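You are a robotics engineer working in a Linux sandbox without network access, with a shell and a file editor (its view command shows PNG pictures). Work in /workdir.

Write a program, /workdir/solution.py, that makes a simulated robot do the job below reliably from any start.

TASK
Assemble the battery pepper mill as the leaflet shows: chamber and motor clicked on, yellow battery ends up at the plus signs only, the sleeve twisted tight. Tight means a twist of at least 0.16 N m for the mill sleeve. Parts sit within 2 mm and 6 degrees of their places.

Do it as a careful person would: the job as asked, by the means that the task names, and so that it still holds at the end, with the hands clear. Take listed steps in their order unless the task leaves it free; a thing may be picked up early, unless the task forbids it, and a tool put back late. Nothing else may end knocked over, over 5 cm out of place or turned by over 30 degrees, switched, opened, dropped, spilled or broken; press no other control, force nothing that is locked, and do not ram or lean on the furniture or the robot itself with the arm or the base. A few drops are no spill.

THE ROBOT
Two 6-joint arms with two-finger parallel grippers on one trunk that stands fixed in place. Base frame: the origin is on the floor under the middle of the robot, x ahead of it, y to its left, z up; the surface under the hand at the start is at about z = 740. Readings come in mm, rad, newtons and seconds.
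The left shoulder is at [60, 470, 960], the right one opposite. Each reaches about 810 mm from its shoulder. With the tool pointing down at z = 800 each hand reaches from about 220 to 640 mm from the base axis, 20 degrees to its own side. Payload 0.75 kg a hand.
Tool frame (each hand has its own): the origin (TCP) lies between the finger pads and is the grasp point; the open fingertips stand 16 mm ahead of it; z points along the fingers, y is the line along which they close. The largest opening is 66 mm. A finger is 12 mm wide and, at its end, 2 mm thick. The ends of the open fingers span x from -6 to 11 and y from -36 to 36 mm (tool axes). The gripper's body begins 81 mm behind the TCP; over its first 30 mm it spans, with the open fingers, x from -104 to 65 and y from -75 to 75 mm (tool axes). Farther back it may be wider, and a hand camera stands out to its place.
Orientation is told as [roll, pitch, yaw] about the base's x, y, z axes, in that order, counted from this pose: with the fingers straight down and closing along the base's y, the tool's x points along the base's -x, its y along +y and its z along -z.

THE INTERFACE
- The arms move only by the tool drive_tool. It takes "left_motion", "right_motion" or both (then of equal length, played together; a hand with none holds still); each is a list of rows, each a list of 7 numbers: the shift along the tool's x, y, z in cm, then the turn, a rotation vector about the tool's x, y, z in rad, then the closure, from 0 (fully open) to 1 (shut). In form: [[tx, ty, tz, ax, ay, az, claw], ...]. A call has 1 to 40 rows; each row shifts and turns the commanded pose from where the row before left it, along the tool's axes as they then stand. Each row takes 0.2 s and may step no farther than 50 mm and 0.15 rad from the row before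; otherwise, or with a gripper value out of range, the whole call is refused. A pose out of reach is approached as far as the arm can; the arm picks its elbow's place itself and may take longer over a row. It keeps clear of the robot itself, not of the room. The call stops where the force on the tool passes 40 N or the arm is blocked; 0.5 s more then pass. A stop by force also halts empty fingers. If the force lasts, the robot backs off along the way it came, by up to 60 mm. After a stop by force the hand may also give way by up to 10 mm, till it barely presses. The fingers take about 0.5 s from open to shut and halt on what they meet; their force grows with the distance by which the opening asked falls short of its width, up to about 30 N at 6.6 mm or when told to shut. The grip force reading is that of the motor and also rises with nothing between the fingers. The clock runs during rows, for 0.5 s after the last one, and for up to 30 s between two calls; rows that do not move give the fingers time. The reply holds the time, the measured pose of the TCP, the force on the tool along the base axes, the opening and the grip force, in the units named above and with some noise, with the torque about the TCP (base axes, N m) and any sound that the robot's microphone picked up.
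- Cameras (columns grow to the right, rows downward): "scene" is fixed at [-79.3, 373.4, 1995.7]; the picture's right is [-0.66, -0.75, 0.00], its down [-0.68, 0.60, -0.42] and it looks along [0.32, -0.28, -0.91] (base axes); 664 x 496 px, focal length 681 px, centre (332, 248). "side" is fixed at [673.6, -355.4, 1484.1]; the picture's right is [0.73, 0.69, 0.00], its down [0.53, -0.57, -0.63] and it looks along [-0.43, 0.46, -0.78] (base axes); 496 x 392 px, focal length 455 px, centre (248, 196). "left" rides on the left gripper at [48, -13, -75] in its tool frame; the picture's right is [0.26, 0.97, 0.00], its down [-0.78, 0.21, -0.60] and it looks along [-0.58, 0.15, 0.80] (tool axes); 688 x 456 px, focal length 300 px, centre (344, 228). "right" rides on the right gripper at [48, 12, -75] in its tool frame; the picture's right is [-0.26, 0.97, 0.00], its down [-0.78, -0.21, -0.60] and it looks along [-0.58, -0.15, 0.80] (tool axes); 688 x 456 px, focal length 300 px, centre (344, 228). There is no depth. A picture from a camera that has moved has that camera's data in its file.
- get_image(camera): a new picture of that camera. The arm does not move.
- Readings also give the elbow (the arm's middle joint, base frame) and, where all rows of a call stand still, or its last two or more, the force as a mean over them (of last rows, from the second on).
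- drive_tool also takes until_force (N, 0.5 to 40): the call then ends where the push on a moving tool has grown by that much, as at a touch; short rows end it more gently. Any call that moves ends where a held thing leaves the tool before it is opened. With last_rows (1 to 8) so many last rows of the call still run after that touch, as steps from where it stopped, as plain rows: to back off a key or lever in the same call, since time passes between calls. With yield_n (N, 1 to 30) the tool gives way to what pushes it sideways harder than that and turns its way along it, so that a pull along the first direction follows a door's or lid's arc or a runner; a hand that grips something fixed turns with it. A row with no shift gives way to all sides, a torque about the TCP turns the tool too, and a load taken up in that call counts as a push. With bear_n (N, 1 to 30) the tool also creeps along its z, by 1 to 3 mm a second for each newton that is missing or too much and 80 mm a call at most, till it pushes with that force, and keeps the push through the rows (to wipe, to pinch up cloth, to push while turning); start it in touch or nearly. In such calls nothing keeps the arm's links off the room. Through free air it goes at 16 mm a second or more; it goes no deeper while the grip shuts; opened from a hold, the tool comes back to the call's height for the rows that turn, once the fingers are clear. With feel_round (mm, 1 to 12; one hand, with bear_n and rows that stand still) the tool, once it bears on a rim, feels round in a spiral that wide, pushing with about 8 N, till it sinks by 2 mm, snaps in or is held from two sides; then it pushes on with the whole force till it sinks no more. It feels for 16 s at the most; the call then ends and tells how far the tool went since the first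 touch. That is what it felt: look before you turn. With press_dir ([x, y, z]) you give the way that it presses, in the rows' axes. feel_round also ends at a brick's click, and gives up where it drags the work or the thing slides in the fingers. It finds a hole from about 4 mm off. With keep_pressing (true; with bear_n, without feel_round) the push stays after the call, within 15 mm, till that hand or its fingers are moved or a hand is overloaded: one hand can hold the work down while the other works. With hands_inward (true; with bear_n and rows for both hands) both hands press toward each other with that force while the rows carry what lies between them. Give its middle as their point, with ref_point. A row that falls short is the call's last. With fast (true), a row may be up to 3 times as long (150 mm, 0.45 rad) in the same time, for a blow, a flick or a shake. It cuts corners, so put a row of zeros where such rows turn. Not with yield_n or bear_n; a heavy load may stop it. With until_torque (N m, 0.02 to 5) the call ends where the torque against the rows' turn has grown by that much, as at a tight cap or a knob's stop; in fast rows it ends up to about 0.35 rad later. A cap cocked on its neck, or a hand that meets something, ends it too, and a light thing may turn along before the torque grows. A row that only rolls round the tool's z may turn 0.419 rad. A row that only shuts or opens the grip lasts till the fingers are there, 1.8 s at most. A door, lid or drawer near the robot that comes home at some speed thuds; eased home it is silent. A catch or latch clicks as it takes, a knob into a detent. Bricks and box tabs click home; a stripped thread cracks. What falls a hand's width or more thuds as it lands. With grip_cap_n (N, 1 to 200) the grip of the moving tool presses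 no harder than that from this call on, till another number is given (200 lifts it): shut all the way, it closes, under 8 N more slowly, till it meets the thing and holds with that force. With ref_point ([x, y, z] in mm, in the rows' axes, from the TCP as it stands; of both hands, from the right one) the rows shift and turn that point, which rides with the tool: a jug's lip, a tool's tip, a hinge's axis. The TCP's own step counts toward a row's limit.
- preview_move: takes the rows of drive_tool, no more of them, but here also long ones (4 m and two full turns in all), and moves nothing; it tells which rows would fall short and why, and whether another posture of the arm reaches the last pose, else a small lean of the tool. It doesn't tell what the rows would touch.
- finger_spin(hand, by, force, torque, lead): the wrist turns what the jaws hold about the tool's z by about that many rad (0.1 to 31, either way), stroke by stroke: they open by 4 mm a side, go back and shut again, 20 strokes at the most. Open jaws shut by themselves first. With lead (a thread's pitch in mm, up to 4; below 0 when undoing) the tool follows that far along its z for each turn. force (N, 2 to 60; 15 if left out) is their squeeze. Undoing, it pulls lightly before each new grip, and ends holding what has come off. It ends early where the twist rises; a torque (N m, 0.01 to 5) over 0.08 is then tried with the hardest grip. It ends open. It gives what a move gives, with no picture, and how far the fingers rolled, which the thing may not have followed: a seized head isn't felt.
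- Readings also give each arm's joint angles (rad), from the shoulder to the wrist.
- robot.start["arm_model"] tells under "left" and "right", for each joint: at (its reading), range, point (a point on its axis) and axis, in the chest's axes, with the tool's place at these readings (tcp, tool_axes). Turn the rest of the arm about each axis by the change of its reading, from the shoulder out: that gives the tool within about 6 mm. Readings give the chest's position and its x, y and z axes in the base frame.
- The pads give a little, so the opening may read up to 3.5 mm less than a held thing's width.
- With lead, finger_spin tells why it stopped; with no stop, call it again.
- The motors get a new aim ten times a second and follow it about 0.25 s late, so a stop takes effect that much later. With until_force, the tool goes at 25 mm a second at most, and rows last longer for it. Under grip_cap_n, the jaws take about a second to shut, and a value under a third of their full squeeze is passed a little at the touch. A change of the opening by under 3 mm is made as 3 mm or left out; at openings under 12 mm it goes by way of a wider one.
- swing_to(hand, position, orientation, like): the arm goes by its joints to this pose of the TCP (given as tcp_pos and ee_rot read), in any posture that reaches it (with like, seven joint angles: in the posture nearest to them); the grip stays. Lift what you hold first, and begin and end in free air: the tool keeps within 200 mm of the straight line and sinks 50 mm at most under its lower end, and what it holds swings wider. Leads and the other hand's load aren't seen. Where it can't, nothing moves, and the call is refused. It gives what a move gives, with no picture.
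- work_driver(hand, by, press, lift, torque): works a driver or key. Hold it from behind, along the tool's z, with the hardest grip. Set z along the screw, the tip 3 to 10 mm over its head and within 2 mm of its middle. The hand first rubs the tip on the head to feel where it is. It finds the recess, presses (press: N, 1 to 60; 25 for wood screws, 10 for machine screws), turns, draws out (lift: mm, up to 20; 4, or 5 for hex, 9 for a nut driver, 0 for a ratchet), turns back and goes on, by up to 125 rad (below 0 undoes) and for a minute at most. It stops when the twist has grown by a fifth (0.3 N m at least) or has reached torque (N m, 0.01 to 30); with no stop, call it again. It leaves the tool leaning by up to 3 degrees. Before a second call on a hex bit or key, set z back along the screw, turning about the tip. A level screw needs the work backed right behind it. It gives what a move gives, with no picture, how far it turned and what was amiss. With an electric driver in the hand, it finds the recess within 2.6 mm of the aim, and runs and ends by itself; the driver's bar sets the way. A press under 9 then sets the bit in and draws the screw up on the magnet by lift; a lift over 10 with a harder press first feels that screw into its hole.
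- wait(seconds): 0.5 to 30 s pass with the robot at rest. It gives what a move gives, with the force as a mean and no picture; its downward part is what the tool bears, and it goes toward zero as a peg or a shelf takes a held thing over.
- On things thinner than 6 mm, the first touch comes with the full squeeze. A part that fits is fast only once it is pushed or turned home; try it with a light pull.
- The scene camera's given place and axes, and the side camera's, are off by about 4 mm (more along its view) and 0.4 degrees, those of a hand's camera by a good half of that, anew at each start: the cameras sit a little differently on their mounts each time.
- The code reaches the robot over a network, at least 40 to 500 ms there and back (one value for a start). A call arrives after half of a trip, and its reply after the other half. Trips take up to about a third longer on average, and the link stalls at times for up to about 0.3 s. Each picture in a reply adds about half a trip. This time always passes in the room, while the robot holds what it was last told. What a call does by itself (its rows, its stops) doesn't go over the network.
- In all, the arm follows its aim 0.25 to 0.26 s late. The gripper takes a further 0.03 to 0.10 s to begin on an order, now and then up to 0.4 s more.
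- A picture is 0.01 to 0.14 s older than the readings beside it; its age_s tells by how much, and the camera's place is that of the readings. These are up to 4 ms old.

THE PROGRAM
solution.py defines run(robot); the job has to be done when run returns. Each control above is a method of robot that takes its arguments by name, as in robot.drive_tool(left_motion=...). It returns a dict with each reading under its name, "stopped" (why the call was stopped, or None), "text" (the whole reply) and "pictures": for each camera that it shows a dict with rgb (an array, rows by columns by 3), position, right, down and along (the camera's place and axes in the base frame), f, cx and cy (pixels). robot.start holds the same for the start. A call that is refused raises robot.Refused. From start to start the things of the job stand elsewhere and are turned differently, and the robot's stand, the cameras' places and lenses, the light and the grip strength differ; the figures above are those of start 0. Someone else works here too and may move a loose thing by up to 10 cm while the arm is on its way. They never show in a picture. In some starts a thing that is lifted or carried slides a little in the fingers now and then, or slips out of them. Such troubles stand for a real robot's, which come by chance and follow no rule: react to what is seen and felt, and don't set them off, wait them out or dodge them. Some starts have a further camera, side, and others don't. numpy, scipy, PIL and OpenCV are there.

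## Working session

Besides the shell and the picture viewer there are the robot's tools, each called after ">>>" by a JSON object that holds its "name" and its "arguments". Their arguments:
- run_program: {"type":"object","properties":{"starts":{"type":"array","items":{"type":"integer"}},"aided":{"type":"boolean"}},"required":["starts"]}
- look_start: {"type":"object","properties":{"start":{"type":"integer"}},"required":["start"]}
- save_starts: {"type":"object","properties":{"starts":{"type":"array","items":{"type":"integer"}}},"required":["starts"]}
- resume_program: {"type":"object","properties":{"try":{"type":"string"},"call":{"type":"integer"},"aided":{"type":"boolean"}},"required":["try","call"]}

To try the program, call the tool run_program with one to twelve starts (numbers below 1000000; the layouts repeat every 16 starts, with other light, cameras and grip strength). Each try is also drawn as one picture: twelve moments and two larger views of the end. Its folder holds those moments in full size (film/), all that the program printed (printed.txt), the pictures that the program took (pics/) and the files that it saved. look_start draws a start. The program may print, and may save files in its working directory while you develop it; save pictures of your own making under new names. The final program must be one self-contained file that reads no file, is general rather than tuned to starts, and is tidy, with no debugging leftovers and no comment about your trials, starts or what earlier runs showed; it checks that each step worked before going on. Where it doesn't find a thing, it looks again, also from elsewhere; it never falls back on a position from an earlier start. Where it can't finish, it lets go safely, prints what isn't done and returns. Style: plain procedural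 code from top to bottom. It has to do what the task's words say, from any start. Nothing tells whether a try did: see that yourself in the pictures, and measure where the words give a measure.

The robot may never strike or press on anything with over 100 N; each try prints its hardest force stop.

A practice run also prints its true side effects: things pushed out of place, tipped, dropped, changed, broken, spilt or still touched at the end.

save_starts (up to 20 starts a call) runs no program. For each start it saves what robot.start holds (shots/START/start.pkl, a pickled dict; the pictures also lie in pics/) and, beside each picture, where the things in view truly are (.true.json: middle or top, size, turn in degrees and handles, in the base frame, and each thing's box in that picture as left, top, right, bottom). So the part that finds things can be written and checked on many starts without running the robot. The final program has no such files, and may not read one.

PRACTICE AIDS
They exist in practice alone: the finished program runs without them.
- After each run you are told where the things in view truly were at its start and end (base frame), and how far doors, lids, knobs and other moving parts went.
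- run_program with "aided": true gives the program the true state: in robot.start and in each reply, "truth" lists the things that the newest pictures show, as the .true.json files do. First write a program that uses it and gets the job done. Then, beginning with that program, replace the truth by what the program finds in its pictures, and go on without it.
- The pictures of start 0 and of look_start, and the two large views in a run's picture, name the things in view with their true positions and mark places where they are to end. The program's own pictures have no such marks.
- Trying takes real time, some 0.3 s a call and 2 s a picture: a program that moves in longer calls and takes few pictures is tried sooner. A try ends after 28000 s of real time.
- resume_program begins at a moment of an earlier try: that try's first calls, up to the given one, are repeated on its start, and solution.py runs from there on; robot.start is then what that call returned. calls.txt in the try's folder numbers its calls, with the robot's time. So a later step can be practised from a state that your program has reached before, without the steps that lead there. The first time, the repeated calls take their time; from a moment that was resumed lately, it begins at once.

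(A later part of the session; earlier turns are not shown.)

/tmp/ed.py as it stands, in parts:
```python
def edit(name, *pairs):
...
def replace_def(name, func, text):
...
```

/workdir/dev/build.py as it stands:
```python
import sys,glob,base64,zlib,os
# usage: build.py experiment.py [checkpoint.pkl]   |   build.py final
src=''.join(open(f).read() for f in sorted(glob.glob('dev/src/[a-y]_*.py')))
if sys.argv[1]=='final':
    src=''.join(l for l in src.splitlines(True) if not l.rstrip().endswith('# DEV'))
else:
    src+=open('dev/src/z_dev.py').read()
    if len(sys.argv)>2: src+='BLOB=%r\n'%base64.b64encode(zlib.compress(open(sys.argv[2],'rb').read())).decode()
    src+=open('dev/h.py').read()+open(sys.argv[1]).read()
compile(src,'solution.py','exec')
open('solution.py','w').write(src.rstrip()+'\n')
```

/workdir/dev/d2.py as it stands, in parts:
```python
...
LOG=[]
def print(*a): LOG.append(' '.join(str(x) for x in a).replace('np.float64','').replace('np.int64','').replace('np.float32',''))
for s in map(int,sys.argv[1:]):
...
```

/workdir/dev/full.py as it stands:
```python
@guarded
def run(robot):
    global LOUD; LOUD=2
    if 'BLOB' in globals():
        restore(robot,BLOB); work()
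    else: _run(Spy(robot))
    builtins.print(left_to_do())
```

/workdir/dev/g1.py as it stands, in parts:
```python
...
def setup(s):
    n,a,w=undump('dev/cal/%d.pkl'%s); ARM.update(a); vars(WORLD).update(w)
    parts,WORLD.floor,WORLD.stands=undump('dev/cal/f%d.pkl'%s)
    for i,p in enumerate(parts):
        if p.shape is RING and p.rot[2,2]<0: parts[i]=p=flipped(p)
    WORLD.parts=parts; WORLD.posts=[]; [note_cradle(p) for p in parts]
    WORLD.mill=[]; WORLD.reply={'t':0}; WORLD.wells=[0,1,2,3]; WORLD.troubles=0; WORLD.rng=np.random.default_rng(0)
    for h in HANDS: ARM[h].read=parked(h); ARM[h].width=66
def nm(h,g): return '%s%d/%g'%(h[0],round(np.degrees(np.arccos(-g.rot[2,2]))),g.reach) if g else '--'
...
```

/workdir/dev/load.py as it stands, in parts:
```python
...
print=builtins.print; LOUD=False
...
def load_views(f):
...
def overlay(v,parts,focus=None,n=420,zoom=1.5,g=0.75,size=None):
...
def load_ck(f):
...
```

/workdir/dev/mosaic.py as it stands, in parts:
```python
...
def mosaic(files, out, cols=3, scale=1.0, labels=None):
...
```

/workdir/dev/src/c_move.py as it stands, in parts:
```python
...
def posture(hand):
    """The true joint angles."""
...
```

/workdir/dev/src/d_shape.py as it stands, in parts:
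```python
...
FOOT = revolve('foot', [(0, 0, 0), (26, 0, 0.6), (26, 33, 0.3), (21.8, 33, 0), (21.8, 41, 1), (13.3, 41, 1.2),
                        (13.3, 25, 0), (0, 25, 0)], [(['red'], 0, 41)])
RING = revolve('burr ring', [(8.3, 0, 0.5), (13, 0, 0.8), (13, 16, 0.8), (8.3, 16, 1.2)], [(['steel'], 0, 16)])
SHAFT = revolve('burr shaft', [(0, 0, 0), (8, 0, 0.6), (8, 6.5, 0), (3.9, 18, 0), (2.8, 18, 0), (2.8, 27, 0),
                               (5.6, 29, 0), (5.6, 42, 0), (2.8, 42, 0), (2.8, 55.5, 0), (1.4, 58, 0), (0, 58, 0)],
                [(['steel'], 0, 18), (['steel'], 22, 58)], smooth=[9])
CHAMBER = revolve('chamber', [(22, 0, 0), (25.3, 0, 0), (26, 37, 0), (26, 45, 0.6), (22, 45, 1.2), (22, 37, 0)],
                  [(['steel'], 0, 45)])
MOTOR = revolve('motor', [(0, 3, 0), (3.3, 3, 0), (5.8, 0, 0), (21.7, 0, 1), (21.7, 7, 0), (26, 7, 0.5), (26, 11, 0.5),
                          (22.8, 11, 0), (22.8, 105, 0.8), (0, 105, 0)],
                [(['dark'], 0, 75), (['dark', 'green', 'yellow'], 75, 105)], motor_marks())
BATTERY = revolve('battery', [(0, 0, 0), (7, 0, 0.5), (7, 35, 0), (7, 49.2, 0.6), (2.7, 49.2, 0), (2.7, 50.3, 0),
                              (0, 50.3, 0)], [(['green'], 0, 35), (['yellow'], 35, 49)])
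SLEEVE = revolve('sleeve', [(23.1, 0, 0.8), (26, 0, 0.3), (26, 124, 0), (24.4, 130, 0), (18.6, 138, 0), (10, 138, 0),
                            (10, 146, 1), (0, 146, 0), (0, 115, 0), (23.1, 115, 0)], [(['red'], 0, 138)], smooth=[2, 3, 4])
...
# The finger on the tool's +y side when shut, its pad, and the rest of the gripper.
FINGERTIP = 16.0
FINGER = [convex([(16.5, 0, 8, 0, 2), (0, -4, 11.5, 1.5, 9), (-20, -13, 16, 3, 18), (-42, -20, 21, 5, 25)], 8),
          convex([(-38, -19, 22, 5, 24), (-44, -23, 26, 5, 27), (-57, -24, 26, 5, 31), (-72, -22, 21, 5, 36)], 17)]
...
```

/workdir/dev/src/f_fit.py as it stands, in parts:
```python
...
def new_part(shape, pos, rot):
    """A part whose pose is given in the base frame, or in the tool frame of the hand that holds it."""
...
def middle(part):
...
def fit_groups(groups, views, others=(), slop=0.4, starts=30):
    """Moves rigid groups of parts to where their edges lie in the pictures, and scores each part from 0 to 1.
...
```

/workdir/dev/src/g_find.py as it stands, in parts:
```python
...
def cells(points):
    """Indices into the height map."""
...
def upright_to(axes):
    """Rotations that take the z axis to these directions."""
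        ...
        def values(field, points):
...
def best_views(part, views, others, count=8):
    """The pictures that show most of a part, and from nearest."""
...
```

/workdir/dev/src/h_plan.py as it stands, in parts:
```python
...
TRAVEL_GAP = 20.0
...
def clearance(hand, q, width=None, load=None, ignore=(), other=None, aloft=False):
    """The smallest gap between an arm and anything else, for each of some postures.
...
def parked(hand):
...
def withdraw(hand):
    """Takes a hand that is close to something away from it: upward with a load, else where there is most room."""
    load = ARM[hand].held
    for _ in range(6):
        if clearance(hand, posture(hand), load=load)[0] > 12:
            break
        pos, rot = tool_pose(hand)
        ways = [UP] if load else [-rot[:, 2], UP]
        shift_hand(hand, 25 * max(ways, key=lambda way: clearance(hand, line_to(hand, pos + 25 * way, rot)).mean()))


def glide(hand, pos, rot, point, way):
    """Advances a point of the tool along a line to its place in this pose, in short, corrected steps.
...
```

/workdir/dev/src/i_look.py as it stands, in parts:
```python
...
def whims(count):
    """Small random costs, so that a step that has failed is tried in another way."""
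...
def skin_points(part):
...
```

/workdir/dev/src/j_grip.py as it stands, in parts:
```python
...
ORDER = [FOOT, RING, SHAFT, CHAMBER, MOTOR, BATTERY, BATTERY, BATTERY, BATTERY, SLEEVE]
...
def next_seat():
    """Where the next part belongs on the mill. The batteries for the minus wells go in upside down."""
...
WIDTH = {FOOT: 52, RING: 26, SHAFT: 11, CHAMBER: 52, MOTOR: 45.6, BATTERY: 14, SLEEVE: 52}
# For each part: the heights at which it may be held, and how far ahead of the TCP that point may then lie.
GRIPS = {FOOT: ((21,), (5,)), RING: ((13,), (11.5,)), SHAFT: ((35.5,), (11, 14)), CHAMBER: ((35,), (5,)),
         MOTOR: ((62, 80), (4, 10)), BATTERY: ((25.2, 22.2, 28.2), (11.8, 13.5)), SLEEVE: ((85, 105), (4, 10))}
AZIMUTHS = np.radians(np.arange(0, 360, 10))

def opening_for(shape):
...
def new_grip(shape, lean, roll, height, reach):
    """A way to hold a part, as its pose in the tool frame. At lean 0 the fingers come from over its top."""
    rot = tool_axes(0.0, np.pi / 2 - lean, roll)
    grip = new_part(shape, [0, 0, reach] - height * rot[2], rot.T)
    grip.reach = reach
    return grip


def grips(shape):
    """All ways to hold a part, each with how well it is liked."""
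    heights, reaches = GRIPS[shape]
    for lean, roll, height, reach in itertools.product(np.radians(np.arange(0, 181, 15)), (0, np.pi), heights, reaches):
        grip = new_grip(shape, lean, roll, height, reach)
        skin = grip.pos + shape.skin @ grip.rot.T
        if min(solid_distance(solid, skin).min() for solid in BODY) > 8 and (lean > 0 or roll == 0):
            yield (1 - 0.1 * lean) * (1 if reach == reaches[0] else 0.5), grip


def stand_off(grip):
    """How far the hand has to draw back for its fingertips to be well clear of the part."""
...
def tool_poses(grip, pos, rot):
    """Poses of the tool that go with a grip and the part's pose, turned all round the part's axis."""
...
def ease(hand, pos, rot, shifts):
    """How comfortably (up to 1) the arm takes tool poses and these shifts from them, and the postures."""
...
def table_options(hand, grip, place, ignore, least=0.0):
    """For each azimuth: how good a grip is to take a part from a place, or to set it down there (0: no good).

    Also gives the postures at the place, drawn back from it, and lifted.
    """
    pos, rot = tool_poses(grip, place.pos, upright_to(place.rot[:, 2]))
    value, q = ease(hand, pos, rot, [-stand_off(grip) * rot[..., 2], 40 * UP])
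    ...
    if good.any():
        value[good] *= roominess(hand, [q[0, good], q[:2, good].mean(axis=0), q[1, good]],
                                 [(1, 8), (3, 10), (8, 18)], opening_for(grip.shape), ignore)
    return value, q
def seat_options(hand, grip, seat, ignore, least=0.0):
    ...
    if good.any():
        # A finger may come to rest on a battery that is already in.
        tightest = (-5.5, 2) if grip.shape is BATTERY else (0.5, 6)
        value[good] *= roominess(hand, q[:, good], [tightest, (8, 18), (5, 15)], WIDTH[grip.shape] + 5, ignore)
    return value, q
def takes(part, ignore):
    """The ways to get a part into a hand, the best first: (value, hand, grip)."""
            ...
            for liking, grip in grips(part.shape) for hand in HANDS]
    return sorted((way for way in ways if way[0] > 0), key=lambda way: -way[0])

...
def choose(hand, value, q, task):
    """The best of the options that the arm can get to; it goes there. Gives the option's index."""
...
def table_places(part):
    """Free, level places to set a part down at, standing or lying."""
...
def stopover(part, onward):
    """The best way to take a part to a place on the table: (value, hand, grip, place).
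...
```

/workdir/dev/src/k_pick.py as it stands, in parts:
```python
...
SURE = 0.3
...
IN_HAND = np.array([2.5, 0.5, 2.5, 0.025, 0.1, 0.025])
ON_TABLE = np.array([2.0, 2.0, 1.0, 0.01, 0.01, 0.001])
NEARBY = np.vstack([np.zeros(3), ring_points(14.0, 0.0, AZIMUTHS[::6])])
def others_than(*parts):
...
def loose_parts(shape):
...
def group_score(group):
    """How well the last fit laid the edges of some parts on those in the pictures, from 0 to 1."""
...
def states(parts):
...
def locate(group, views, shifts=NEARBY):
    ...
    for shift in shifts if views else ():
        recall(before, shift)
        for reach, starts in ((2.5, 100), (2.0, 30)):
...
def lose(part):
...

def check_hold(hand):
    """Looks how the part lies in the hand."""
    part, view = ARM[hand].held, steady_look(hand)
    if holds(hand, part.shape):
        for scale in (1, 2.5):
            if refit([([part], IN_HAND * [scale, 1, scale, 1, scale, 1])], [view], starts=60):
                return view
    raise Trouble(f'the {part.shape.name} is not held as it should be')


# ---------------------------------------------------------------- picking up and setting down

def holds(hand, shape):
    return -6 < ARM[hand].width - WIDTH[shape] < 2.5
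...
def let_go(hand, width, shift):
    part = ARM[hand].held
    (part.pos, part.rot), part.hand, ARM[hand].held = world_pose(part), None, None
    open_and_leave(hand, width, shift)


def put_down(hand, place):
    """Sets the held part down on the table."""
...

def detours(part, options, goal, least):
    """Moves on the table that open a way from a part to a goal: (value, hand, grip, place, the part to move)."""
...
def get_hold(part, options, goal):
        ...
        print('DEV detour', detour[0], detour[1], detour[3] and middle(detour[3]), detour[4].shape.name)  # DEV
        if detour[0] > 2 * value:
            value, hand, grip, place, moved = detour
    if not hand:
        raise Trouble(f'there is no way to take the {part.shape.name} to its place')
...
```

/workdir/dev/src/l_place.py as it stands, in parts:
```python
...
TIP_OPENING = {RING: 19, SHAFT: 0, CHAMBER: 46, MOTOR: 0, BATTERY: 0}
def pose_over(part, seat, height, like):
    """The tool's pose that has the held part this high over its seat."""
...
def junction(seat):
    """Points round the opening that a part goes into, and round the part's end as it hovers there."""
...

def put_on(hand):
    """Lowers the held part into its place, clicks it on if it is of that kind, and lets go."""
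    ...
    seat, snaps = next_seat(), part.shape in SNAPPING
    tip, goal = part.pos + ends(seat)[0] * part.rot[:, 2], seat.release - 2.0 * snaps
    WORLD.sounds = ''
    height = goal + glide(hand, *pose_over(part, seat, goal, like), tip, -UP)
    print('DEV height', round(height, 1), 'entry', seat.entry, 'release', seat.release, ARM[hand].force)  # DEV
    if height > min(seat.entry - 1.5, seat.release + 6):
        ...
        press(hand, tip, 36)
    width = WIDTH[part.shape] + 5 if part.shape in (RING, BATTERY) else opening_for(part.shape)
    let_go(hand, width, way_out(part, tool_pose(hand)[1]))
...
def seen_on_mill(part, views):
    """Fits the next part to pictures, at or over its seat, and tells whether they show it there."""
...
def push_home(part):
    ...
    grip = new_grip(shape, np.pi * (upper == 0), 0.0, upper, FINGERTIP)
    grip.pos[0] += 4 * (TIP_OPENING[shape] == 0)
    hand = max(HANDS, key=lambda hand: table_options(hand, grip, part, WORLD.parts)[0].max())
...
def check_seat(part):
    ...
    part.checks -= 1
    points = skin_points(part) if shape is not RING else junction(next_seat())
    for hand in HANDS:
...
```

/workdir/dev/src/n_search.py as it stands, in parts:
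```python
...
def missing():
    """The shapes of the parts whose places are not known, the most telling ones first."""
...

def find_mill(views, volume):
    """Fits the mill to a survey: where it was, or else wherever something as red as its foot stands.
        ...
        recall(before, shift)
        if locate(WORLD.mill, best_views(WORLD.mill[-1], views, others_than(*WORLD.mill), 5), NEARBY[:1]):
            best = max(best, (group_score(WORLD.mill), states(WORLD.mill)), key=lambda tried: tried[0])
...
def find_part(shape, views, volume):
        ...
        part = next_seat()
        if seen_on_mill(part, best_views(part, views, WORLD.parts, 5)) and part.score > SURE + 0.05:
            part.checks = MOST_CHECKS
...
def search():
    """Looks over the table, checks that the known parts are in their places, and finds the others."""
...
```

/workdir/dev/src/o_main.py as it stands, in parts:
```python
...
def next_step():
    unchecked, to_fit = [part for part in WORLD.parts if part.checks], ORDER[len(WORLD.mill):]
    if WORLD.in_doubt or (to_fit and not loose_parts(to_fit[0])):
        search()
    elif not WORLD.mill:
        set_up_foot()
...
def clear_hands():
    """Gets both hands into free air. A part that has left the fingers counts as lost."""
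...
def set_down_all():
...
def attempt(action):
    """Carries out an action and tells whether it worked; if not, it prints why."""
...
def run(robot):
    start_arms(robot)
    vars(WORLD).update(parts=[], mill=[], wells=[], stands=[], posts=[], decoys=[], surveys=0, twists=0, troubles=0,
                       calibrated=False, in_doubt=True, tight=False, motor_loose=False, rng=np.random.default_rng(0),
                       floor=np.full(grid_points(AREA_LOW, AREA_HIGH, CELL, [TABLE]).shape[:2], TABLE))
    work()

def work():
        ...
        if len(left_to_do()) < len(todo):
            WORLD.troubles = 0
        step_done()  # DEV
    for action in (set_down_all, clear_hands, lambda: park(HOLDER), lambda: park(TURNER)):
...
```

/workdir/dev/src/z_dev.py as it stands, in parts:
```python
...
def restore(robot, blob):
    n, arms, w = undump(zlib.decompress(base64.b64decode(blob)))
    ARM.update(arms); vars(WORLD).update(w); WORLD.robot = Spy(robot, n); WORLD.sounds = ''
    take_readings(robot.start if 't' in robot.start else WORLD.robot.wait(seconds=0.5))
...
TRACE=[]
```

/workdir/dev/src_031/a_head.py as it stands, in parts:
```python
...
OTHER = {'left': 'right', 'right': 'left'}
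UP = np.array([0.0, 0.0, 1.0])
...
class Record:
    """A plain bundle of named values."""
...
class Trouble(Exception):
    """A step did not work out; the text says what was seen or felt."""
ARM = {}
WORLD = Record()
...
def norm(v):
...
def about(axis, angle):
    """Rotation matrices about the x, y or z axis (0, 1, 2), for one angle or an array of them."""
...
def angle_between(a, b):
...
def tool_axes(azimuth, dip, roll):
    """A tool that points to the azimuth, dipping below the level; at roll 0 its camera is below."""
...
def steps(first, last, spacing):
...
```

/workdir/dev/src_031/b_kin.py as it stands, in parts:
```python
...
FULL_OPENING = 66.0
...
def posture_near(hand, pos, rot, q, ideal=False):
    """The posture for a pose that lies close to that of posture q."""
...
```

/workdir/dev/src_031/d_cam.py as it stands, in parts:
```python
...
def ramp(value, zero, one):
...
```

```bash
cd /workdir; cat > /tmp/w2.py <<'EOF'
exec(open('/workdir/dev/ed.py').read())
edit('h_', 'load=load)[0] > 12:', 'load=load)[0] > (TRAVEL_GAP if load else 12):')
edit('j_', '''GRIPS = {FOOT: ((21,), (5,)), RING: ((13,), (11.5,)), SHAFT: ((35.5,), (11, 14)), CHAMBER: ((35,), (5,)),
         MOTOR: ((62, 80), (4, 10)), BATTERY: ((25.2, 22.2, 28.2), (11.8, 13.5)), SLEEVE: ((85, 105), (4, 10))}
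''', '''GRIPS = {FOOT: ((21,), (5,)), RING: ((14.5,), (11.5,)), SHAFT: ((35.5,), (11, 14)), CHAMBER: ((35,), (5,)),
         MOTOR: ((50, 65, 80), (4, 10)), BATTERY: ((25.2, 23.7, 26.7), (12.3, 13.8)), SLEEVE: ((85, 105), (4, 10))}
# These parts drop into place by themselves once their ends are in.
DROPPING = (RING, BATTERY)
''',
'''    grip = new_part(shape, [0, 0, reach] - height * rot[2], rot.T)
''', '''    grip = new_part(shape, [PAD_MIDDLE, 0, reach] - height * rot[2], rot.T)
''',
'''            yield (1 - 0.1 * lean) * (1 if reach == reaches[0] else 0.5), grip''',
'''            yield (1 - 0.1 * lean - 0.1 * heights.index(height)) * (1 if reach == reaches[0] else 0.5), grip''',
'''    pos, rot = tool_poses(grip, place.pos, upright_to(place.rot[:, 2]))''',
'''    pos, rot = tool_poses(grip, place.pos + 2 * UP * bool(grip.hand), upright_to(place.rot[:, 2]))''',
'[(1, 8), (3, 10), (8, 18)]', '[(-0.5, 8), (3, 10), (8, 18)]',
'''        # A finger may come to rest on a battery that is already in.
        tightest = (-5.5, 2) if grip.shape is BATTERY else (0.5, 6)
''', '''        tightest = (-5.5, 2) if grip.shape in DROPPING else (-1.5 if grip.hand else 0.5, 6)
''',
'''    return sorted((way for way in ways if way[0] > 0), key=lambda way: -way[0])''',
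'''    ways = [(value * (1 - whim), hand, grip) for (value, hand, grip), whim in zip(ways, whims(len(ways))) if value > 0]
    return sorted(ways, key=lambda way: -way[0])''')
edit('d_shape', 'FINGERTIP = 16.0\n', 'FINGERTIP, PAD_MIDDLE = 16.0, 1.4\n')
replace_def('k_', 'locate', '''
def best_fit(group, views, moves, spread):
    """Like refit, for a group that may have moved: it is tried after each move, a turn and a shift, the first favoured."""
    before, best = states(group), (SURE, None)
    for i, (rot, shift) in enumerate(moves if views else ()):
        recall(before, rot, shift)
        for share, starts in ((1.0, 100), (0.8, 30)):
            fit_groups([(group, share * spread)], views, WORLD.parts, starts=starts)
        best = max(best, (group_score(group) - 0.04 * (i > 0), states(group)), key=lambda tried: tried[0])
        TRACE.append('%.2f' % group_score(group))  # DEV
    recall(best[1] or before)
    print('DEV locate', group[-1].shape.name, len(group), len(views), *TRACE[:12], 'best %.2f' % best[0], (middle(group[0]) - middle(Record(**before[0][1]))).round(1), np.degrees(angle_between(group[0].rot[:, 2], before[0][1]['rot'][:, 2])).round(1)); TRACE.clear()  # DEV
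    return best[1] is not None


def locate(group, views, shifts=NEARBY):
    return best_fit(group, views, [(np.eye(3), shift) for shift in shifts], ON_TABLE * [2.5, 2.5, 1, 1, 1, 1])
''')
replace_def('k_', 'recall', '''
def recall(saved, rot=np.eye(3), shift=0.0):
    for part, state in saved:
        vars(part).update(state, pos=rot @ state['pos'] + shift, rot=rot @ state['rot'])
''')
replace_def('k_', 'check_hold', '''
def check_hold(hand):
    """Looks how the part lies in the hand: it may slide, or swing about the line between the pads."""
    part, view = ARM[hand].held, steady_look(hand)
    pinch, centre, axis = part.reach * UP, middle(part), part.rot[:, 2]
    swings = about(1, np.radians([0, 15, -15, 30, -30, 45, -45, 60, -60, 75, -75, 90, -90]))
    moves = [(rot, pinch - rot @ (pinch + slide * axis)) for slide in (0, -10, 10) for rot in swings]
    if not holds(hand, part.shape) or not best_fit([part], [view], moves, IN_HAND * [1.5, 1, 1.5, 1, 1, 1]):
        raise Trouble(f'the {part.shape.name} is not held as it should be')
    if norm(middle(part) - centre) > 7 or angle_between(part.rot[:, 2], axis) > 0.15:
        raise Trouble(f'the {part.shape.name} has slid in the fingers')
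    return view
''')
edit('k_', '''def detours(''', '''def lower_blindly(hand):
    """Lowers a part that is held in an unknown way onto a free spot until it touches, and lets go."""
    part, rot = ARM[hand].held, tool_axes(AZIMUTHS, np.pi / 2, 0.0)
    for place in table_places(part):
        pos = np.r_[middle(place)[:2], WORLD.floor[cells(middle(place))] + FINGERTIP + 3]
        value, q = ease(hand, pos, rot, [part.shape.height * UP])
        if value.any():
            value[value > 0] *= ramp(clearance(hand, q[0, value > 0] , FULL_OPENING), -1, 9)
            glide(hand, pos, rot[choose(hand, value, q[1], f'lay the {part.shape.name} down')], np.zeros(3), -UP)
            let_go(hand, FULL_OPENING, 60 * UP)
            lose(part)
    raise Trouble(f'there is no room to lay the {part.shape.name} down')


def detours('''.replace('0] , FULL','0], FULL'),
'''        if detour[0] > 2 * value:
            value, hand, grip, place, moved = detour
''', '''        if detour[0] > (2 + 2 * WORLD.detours) * value:
            value, hand, grip, place, moved = detour
            WORLD.detours += 1
''')
edit('l_', '''def put_on(hand):''', '''def release_height(hand, seat, like):
    """How far over its seat the held part is let go: if it can drop into place, where the fingers are still clear."""
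    part = ARM[hand].held
    for height in steps(seat.release, seat.entry - 3, 1) if part.shape in DROPPING else [seat.release]:
        q = posture_near(hand, *pose_over(part, seat, height, like), posture(hand))
        if clearance(hand, q, WIDTH[part.shape] + 5)[0] > 2.5:
            break
    return height


def put_on(hand):''',
'''part.rot[:, 2], seat.release - 2.0 * snaps
''', '''part.rot[:, 2], release_height(hand, seat, like) - 2.0 * snaps
''',
"'release', seat.release,", "'goal', goal,",
'if part.shape in (RING, BATTERY) else opening_for', 'if part.shape in DROPPING else opening_for',
'points = skin_points(part) if shape is not RING else junction(next_seat())',
'points = junction(next_seat()) if shape in DROPPING else skin_points(part)',
'grip.pos[0] += 4 * (TIP_OPENING[shape] == 0)', 'grip.pos[0] = 4 * (TIP_OPENING[shape] == 0)')
edit('n_', 'recall(before, shift)', 'recall(before, shift=shift)',
'''        if seen_on_mill(part, best_views(part, views, WORLD.parts, 5)) and part.score > SURE + 0.05:''',
'''        if seen_on_mill(part, mill_views(views)) and part.score > SURE + 0.05:''',
'''locate(WORLD.mill, best_views(WORLD.mill[-1], views, others_than(*WORLD.mill), 5), NEARBY[:1])''',
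'''locate(WORLD.mill, mill_views(views), NEARBY[:1])''',
'''def find_mill(''', '''def mill_views(views):
    return best_views(WORLD.mill[-1], views, others_than(*WORLD.mill), 5)


def find_mill(''')
edit('o_', '''    if WORLD.in_doubt or (to_fit and not loose_parts(to_fit[0])):
        search()
''', '''    if WORLD.in_doubt or (to_fit and to_fit[0] in missing()):
        search()
    elif WORLD.troubles % 4 == 3 and any(arm.held for arm in ARM.values()):
        set_down_all()
''',
'''        part = ARM[hand].held
        place = part and stopover(part, lambda place: 1.0)[3]
        if place:
            put_down(hand, place)
''', '''        place = ARM[hand].held and stopover(ARM[hand].held, lambda place: 1.0)[3]
        if place and not attempt(lambda: put_down(hand, place)):
            clear_hands()
        if ARM[hand].held:
            lower_blindly(hand)
''',
'twists=0, troubles=0,\n                       calibrated', 'twists=0,\n                       troubles=0, detours=0, calibrated',
'''motor_loose=False, rng=np.random.default_rng(0),
                       floor''', '''motor_loose=False,
                       rng=np.random.default_rng(0),
                       floor''',
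'WORLD.troubles = 0\n', 'WORLD.troubles = WORLD.detours = 0\n')
edit('z_', 'vars(WORLD).update(w); WORLD.robot', "vars(WORLD).update(w); vars(WORLD).setdefault('detours',0); WORLD.robot")
EOF
python3 /tmp/w2.py; python3 dev/build.py final; python3 dev/lint.py | tail -3
cat > /tmp/t1.py <<'EOF'
exec(open('dev/load.py').read())
run='runs/034_start143'; V=load_views(run+'/views.pkl'); load_ck(run+'/ck_16.pkl')
steady_look=lambda h:V[87]
t=time.time()
try: check_hold('left')
except Trouble as e: print(e)
print(time.time()-t)
p=ARM['left'].held
mosaic([overlay(V[87],[p])],'dev/m1.png',1)
EOF
python3 /tmp/t1.py
```

```text
undefined set()
unused {'ledge', 'run', 'back', 'top'}
long lines [508, 1680, 1707, 2066] 2392
DEV locate motor 1 1 0.11 0.46 0.11 0.46 0.11 0.15 0.10 0.10 0.18 0.12 0.18 0.13 best 0.42 [-0.7 -0.1  7.3] 27.4
the motor has slid in the fingers
2.155391216278076
```

```bash
cd /workdir; python3 - <<'EOF'
exec(open('/workdir/dev/ed.py').read())
edit('j_','[PAD_MIDDLE, 0, reach]','[0, 0, reach]','''        grip = new_grip(shape, lean, roll, height, reach)
''','''        grip = new_grip(shape, lean, roll, height, reach)
        grip.pos[0] += PAD_MIDDLE
''')
EOF
export OMP_NUM_THREADS=1 OPENBLAS_NUM_THREADS=1; sed -i 's/WORLD.troubles=0;/WORLD.troubles=0; WORLD.detours=0;/' dev/g1.py; (python3 dev/g1.py 1 3 9 > /tmp/a.txt 2>&1 &  python3 dev/g1.py 10 12 15 > /tmp/b.txt 2>&1; wait); cat /tmp/a.txt /tmp/b.txt
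```

```text
L1 foot [469. 132.] 0.08 -> [305. 100.] 0.85 move 0.97 l15/5|ing 0.57 l30/11.5|aft 0.97 l15/11|ber 1.00 l0/5|tor 0.83 l90/4|ery 0.51 r90/12.3|ery 0.51 r90/12.3|ery 0.28 r105/12.3|ery 0.21 l105/12.3|eve 0.11 l75/10 DETOUR 0.28 r120/10 sleeve [260. -75. 766.] t9|eve 0.46 r105/4 t47
L3 foot [474. 202.] 0.00 -> [305. 100.] 0.82 move 1.00 l0/5|ing 0.48 l30/11.5|aft 1.00 l0/11|ber 1.00 l0/5|tor 0.31 l90/10|ery 0.46 r90/12.3|ery 0.44 r90/12.3|ery 0.23 r105/12.3|ery 0.14 l90/12.3 DETOUR 0.13 l90/12.3 battery [470. 150. 747.] t10|eve 0.02 r105/10 DETOUR 0.01 r105/10 sleeve [260. -75. 766.] t2 t44
L9 foot [503.  25.] 0.00 -> [405.  90.] 0.56 move 0.72 l30/5|ing 1.00 l0/11.5|aft 0.95 l30/11|ber 1.00 l0/5|tor 0.87 l75/4|ery 0.52 r90/12.3|ery 0.49 r90/12.3|ery 0.40 r90/12.3|ery 0.48 r90/12.3|eve 0.07 r90/10 DETOUR 0.15 r120/10 sleeve [260.   0. 766.] t5|eve 0.30 r105/4 t36
L10 foot [387. 167.] 0.17 -> [375. 150.] 0.31 move 1.00 l0/5|ing 1.00 l0/11.5|aft 1.00 l0/11|ber 1.00 l0/5|tor 0.81 l45/4|ery 0.50 r90/12.3|ery 0.46 r90/12.3|ery 0.37 l90/12.3|ery 0.08 r90/13.8 DETOUR 0.06 l90/13.8 battery [290. 390. 757.] t15|eve 0.82 r75/4 t61
L12 foot [407.  28.] 0.00 -> [315.  60.] 0.90 move 0.97 l15/5|ing 1.00 l0/11.5|aft 0.00 -- DETOUR 0.20 l105/14 burr shaft [350. 300. 758.] t8|aft 0.27 l60/14|ber 1.00 l0/5|tor 0.63 r60/4|ery 0.50 r90/12.3|ery 0.48 r90/12.3|ery 0.35 r90/12.3|ery 0.47 r90/12.3|eve 0.85 r75/4 t46
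L15 foot [488. 142.] 0.00 -> [295.  30.] 0.71 move 0.97 l15/5|ing 0.95 l30/11.5|aft 1.00 l0/11|ber 1.00 l0/5|tor 0.74 l90/4|ery 0.48 r90/12.3|ery 0.27 r105/12.3|ery 0.30 l90/12.3|ery 0.00 -- DETOUR 0.04 l45/4 sleeve [380. 180. 813.] t18|ery 0.04 r90/13.8 DETOUR 0.04 l90/13.8 battery [395. 315. 757.] t9|eve 0.95 l15/4 t64
```

```bash
cd /workdir; cat > /tmp/t2.py <<'EOF'
sys_argv=__import__('sys').argv; __name__='x'
exec(open('dev/g1.py').read())
def detail(P,ignore,n=6):
    for v,h,g in takes(P,ignore)[:n]:
        val,q=table_options(h,g,P,ignore); i=val.argmax(); pos,rot=tool_poses(g,P.pos,upright_to(P.rot[:,2]))
        e,_=ease(h,pos,rot,[-stand_off(g)*rot[...,2],40*UP])
        print('  ',nm(h,g),'h%.0f'%((g.reach*UP-g.pos)@g.rot[:,2]),'v %.2f ease %.2f'%(v,e[i]),'z',rot[i,:,2],'y_z %.2f'%rot[i,2,1],'q',q[0,i],'gaps',[clearance(h,x,opening_for(P.shape),ignore=ignore,other=parked(OTHER[h]))[0].round(1).item() for x in (q[0,i],q[1,i])])
setup(3); P=loose_parts(SLEEVE)[0]; print(middle(P),P.rot[:,2]); WORLD.parts=[P]; detail(P,[P],10)
for L,spot in ((15,(295,30,740)),(10,(375,150,740))):
  setup(L); foot=loose_parts(FOOT)[0]; foot.pos=np.array(spot,float); foot.rot=np.eye(3); WORLD.mill=[foot]
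  for k in ORDER[1:5]:
    s=next_seat(); P=loose_parts(k)[0]; P.pos,P.rot=s.pos,s.rot; WORLD.mill.append(P)
  S=loose_parts(SLEEVE)[0]; print('L',L,'sleeve',middle(S),S.rot[:,2])
  for P in loose_parts(BATTERY):
    print(middle(P),P.rot[:,2],[round(takes(P,ig)[0][0],2) if takes(P,ig) else 0 for ig in ([P],[P,S],[P]+WORLD.mill,[P,S]+WORLD.mill)]); detail(P,[P],2)
EOF
python3 /tmp/t2.py 2>&1 | sed 's/np.float64//g'
```

```text
[570.01 -36.5  771.5 ] [ 0.8  -0.58 -0.15]
   r105/10 h104 v 0.02 ease 0.20 z [ 0.39  0.31 -0.87] y_z -0.49 q [ 0.66  1.07  0.87  0.02  0.69 -1.75] gaps [3.6, 46.9]
   r105/10 h106 v 0.02 ease 0.19 z [ 0.39  0.31 -0.87] y_z 0.49 q [0.65 1.07 0.87 0.02 0.69 1.38] gaps [3.2, 44.0]
   r120/10 h106 v 0.01 ease 0.17 z [ 0.56  0.12 -0.82] y_z 0.49 q [ 0.75  1.07  0.89 -0.47  0.69  1.85] gaps [2.1, 45.5]
   r120/10 h104 v 0.01 ease 0.16 z [ 0.56  0.12 -0.82] y_z -0.49 q [ 0.75  1.08  0.88 -0.47  0.69 -1.28] gaps [2.3, 50.2]
L 15 sleeve [521.75 -23.74 822.55] [-0.  0.  1.]
[423.17   4.65 756.42] [ 1.   -0.06  0.  ] [0, (0.05), (0.2), (0.2)]
[425.87  50.41 756.61] [ 1.   -0.06  0.01] [(0.3), (0.3), (0.35), (0.35)]
   l90/12.3 h27 v 0.30 ease 0.62 z [ 0.01 -0.   -1.  ] y_z 0.00 q [ 0.85  0.95  1.02 -0.01  1.17  0.79] gaps [2.3, 19.5]
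   l90/12.3 h25 v 0.27 ease 0.63 z [ 0.01 -0.   -1.  ] y_z 0.00 q [ 0.86  0.95  1.02 -0.01  1.16  0.79] gaps [2.3, 19.3]
[420.59 -40.97 756.13] [ 1.   -0.06  0.01] [(0.27), (0.27), (0.27), (0.27)]
   r105/12.3 h24 v 0.27 ease 0.94 z [ 0.27 -0.02 -0.96] y_z 0.00 q [ 0.96  0.87  1.22 -0.29  0.93 -1.96] gaps [0.6, 10.2]
   r105/12.3 h22 v 0.24 ease 0.95 z [ 0.27 -0.02 -0.96] y_z 0.00 q [ 0.96  0.86  1.23 -0.29  0.93 -1.95] gaps [0.6, 10.2]
[417.66 -87.07 756.44] [ 1.   -0.07  0.01] [(0.48), (0.48), (0.48), (0.48)]
   r90/12.3 h24 v 0.48 ease 1.00 z [ 0.01 -0.   -1.  ] y_z 0.00 q [ 0.82  0.83  1.27 -0.01  1.04 -2.24] gaps [2.2, 27.8]
   r90/12.3 h27 v 0.47 ease 1.00 z [ 0.01 -0.   -1.  ] y_z 0.00 q [ 0.82  0.83  1.25 -0.01  1.05  0.89] gaps [2.2, 21.5]
L 10 sleeve [400.85 -53.5  774.5 ] [-0.95 -0.31  0.  ]
[288.76 -85.   756.3 ] [ 0.87 -0.49  0.02] [(0.46), (0.46), (0.46), (0.46)]
   r90/12.3 h27 v 0.46 ease 1.00 z [ 0.01 -0.01 -1.  ] y_z 0.00 q [ 1.04  0.63  1.67 -0.03  0.85  1.58] gaps [2.0, 24.6]
   r90/12.3 h25 v 0.40 ease 1.00 z [ 0.01 -0.01 -1.  ] y_z 0.00 q [ 1.04  0.63  1.67 -0.03  0.85  1.58] gaps [2.0, 25.9]
[311.16 -44.91 756.73] [ 0.87 -0.49  0.05] [(0.5), (0.5), (0.5), (0.5)]
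   r90/12.3 h24 v 0.50 ease 1.00 z [ 0.05 -0.03 -1.  ] y_z 0.00 q [ 1.06  0.75  1.42 -0.07  0.97 -1.52] gaps [2.5, 23.5]
   r90/12.3 h27 v 0.47 ease 1.00 z [ 0.05 -0.03 -1.  ] y_z 0.00 q [ 1.06  0.75  1.42 -0.07  0.97  1.62] gaps [2.2, 22.9]
[333.54  -4.83 756.73] [ 0.87 -0.49  0.02] [(0.41), (0.41), (0.41), (0.41)]
   r90/12.3 h24 v 0.41 ease 0.82 z [ 0.01 -0.01 -1.  ] y_z 0.00 q [ 1.05  0.9   1.13 -0.02  1.12 -1.57] gaps [2.5, 24.9]
   r90/12.3 h27 v 0.41 ease 0.82 z [ 0.01 -0.01 -1.  ] y_z 0.00 q [ 1.04  0.9   1.13 -0.02  1.12  1.57] gaps [2.4, 24.6]
[356.11  35.27 756.76] [ 0.87 -0.49  0.02] [(0.12), (0.12), (0.5), (0.5)]
   l75/12.3 h24 v 0.12 ease 0.32 z [-0.21  0.12 -0.97] y_z -0.00 q [ 0.94  1.03  0.86  0.1   1.47 -2.74] gaps [1.1, 23.8]
   l75/12.3 h22 v 0.11 ease 0.34 z [-0.21  0.12 -0.97] y_z -0.00 q [ 0.94  1.03  0.87  0.1   1.46 -2.74] gaps [1.1, 22.5]
```

```bash
cd /workdir && wc -l dev/src/*.py && python3 dev/build.py dev/full.py && python3 dev/lint.py | tail -5
```

```text
    97 dev/src/a_head.py
    90 dev/src/b_kin.py
   135 dev/src/c_move.py
   109 dev/src/d_cam.py
   150 dev/src/d_shape.py
   148 dev/src/e_cal.py
   208 dev/src/f_fit.py
   224 dev/src/g_find.py
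   172 dev/src/h_plan.py
    82 dev/src/i_look.py
   229 dev/src/j_grip.py
   260 dev/src/k_pick.py
   217 dev/src/l_place.py
   100 dev/src/m_twist.py
   113 dev/src/n_search.py
    90 dev/src/o_main.py
    51 dev/src/z_dev.py
  2475 total
unused local persistent_load self
unused local find_class self
undefined {'BLOB'}
unused {'ledge', 'top', 'state', 'T', 'snap', 'back'}
long lines [508, 724, 833, 926, 1154, 1257, 1689, 1698, 1718, 1745, 1887, 1960, 1987, 2027, 2080, 2090, 2175, 2433, 2441, 2446, 2452, 2497] 2505
```

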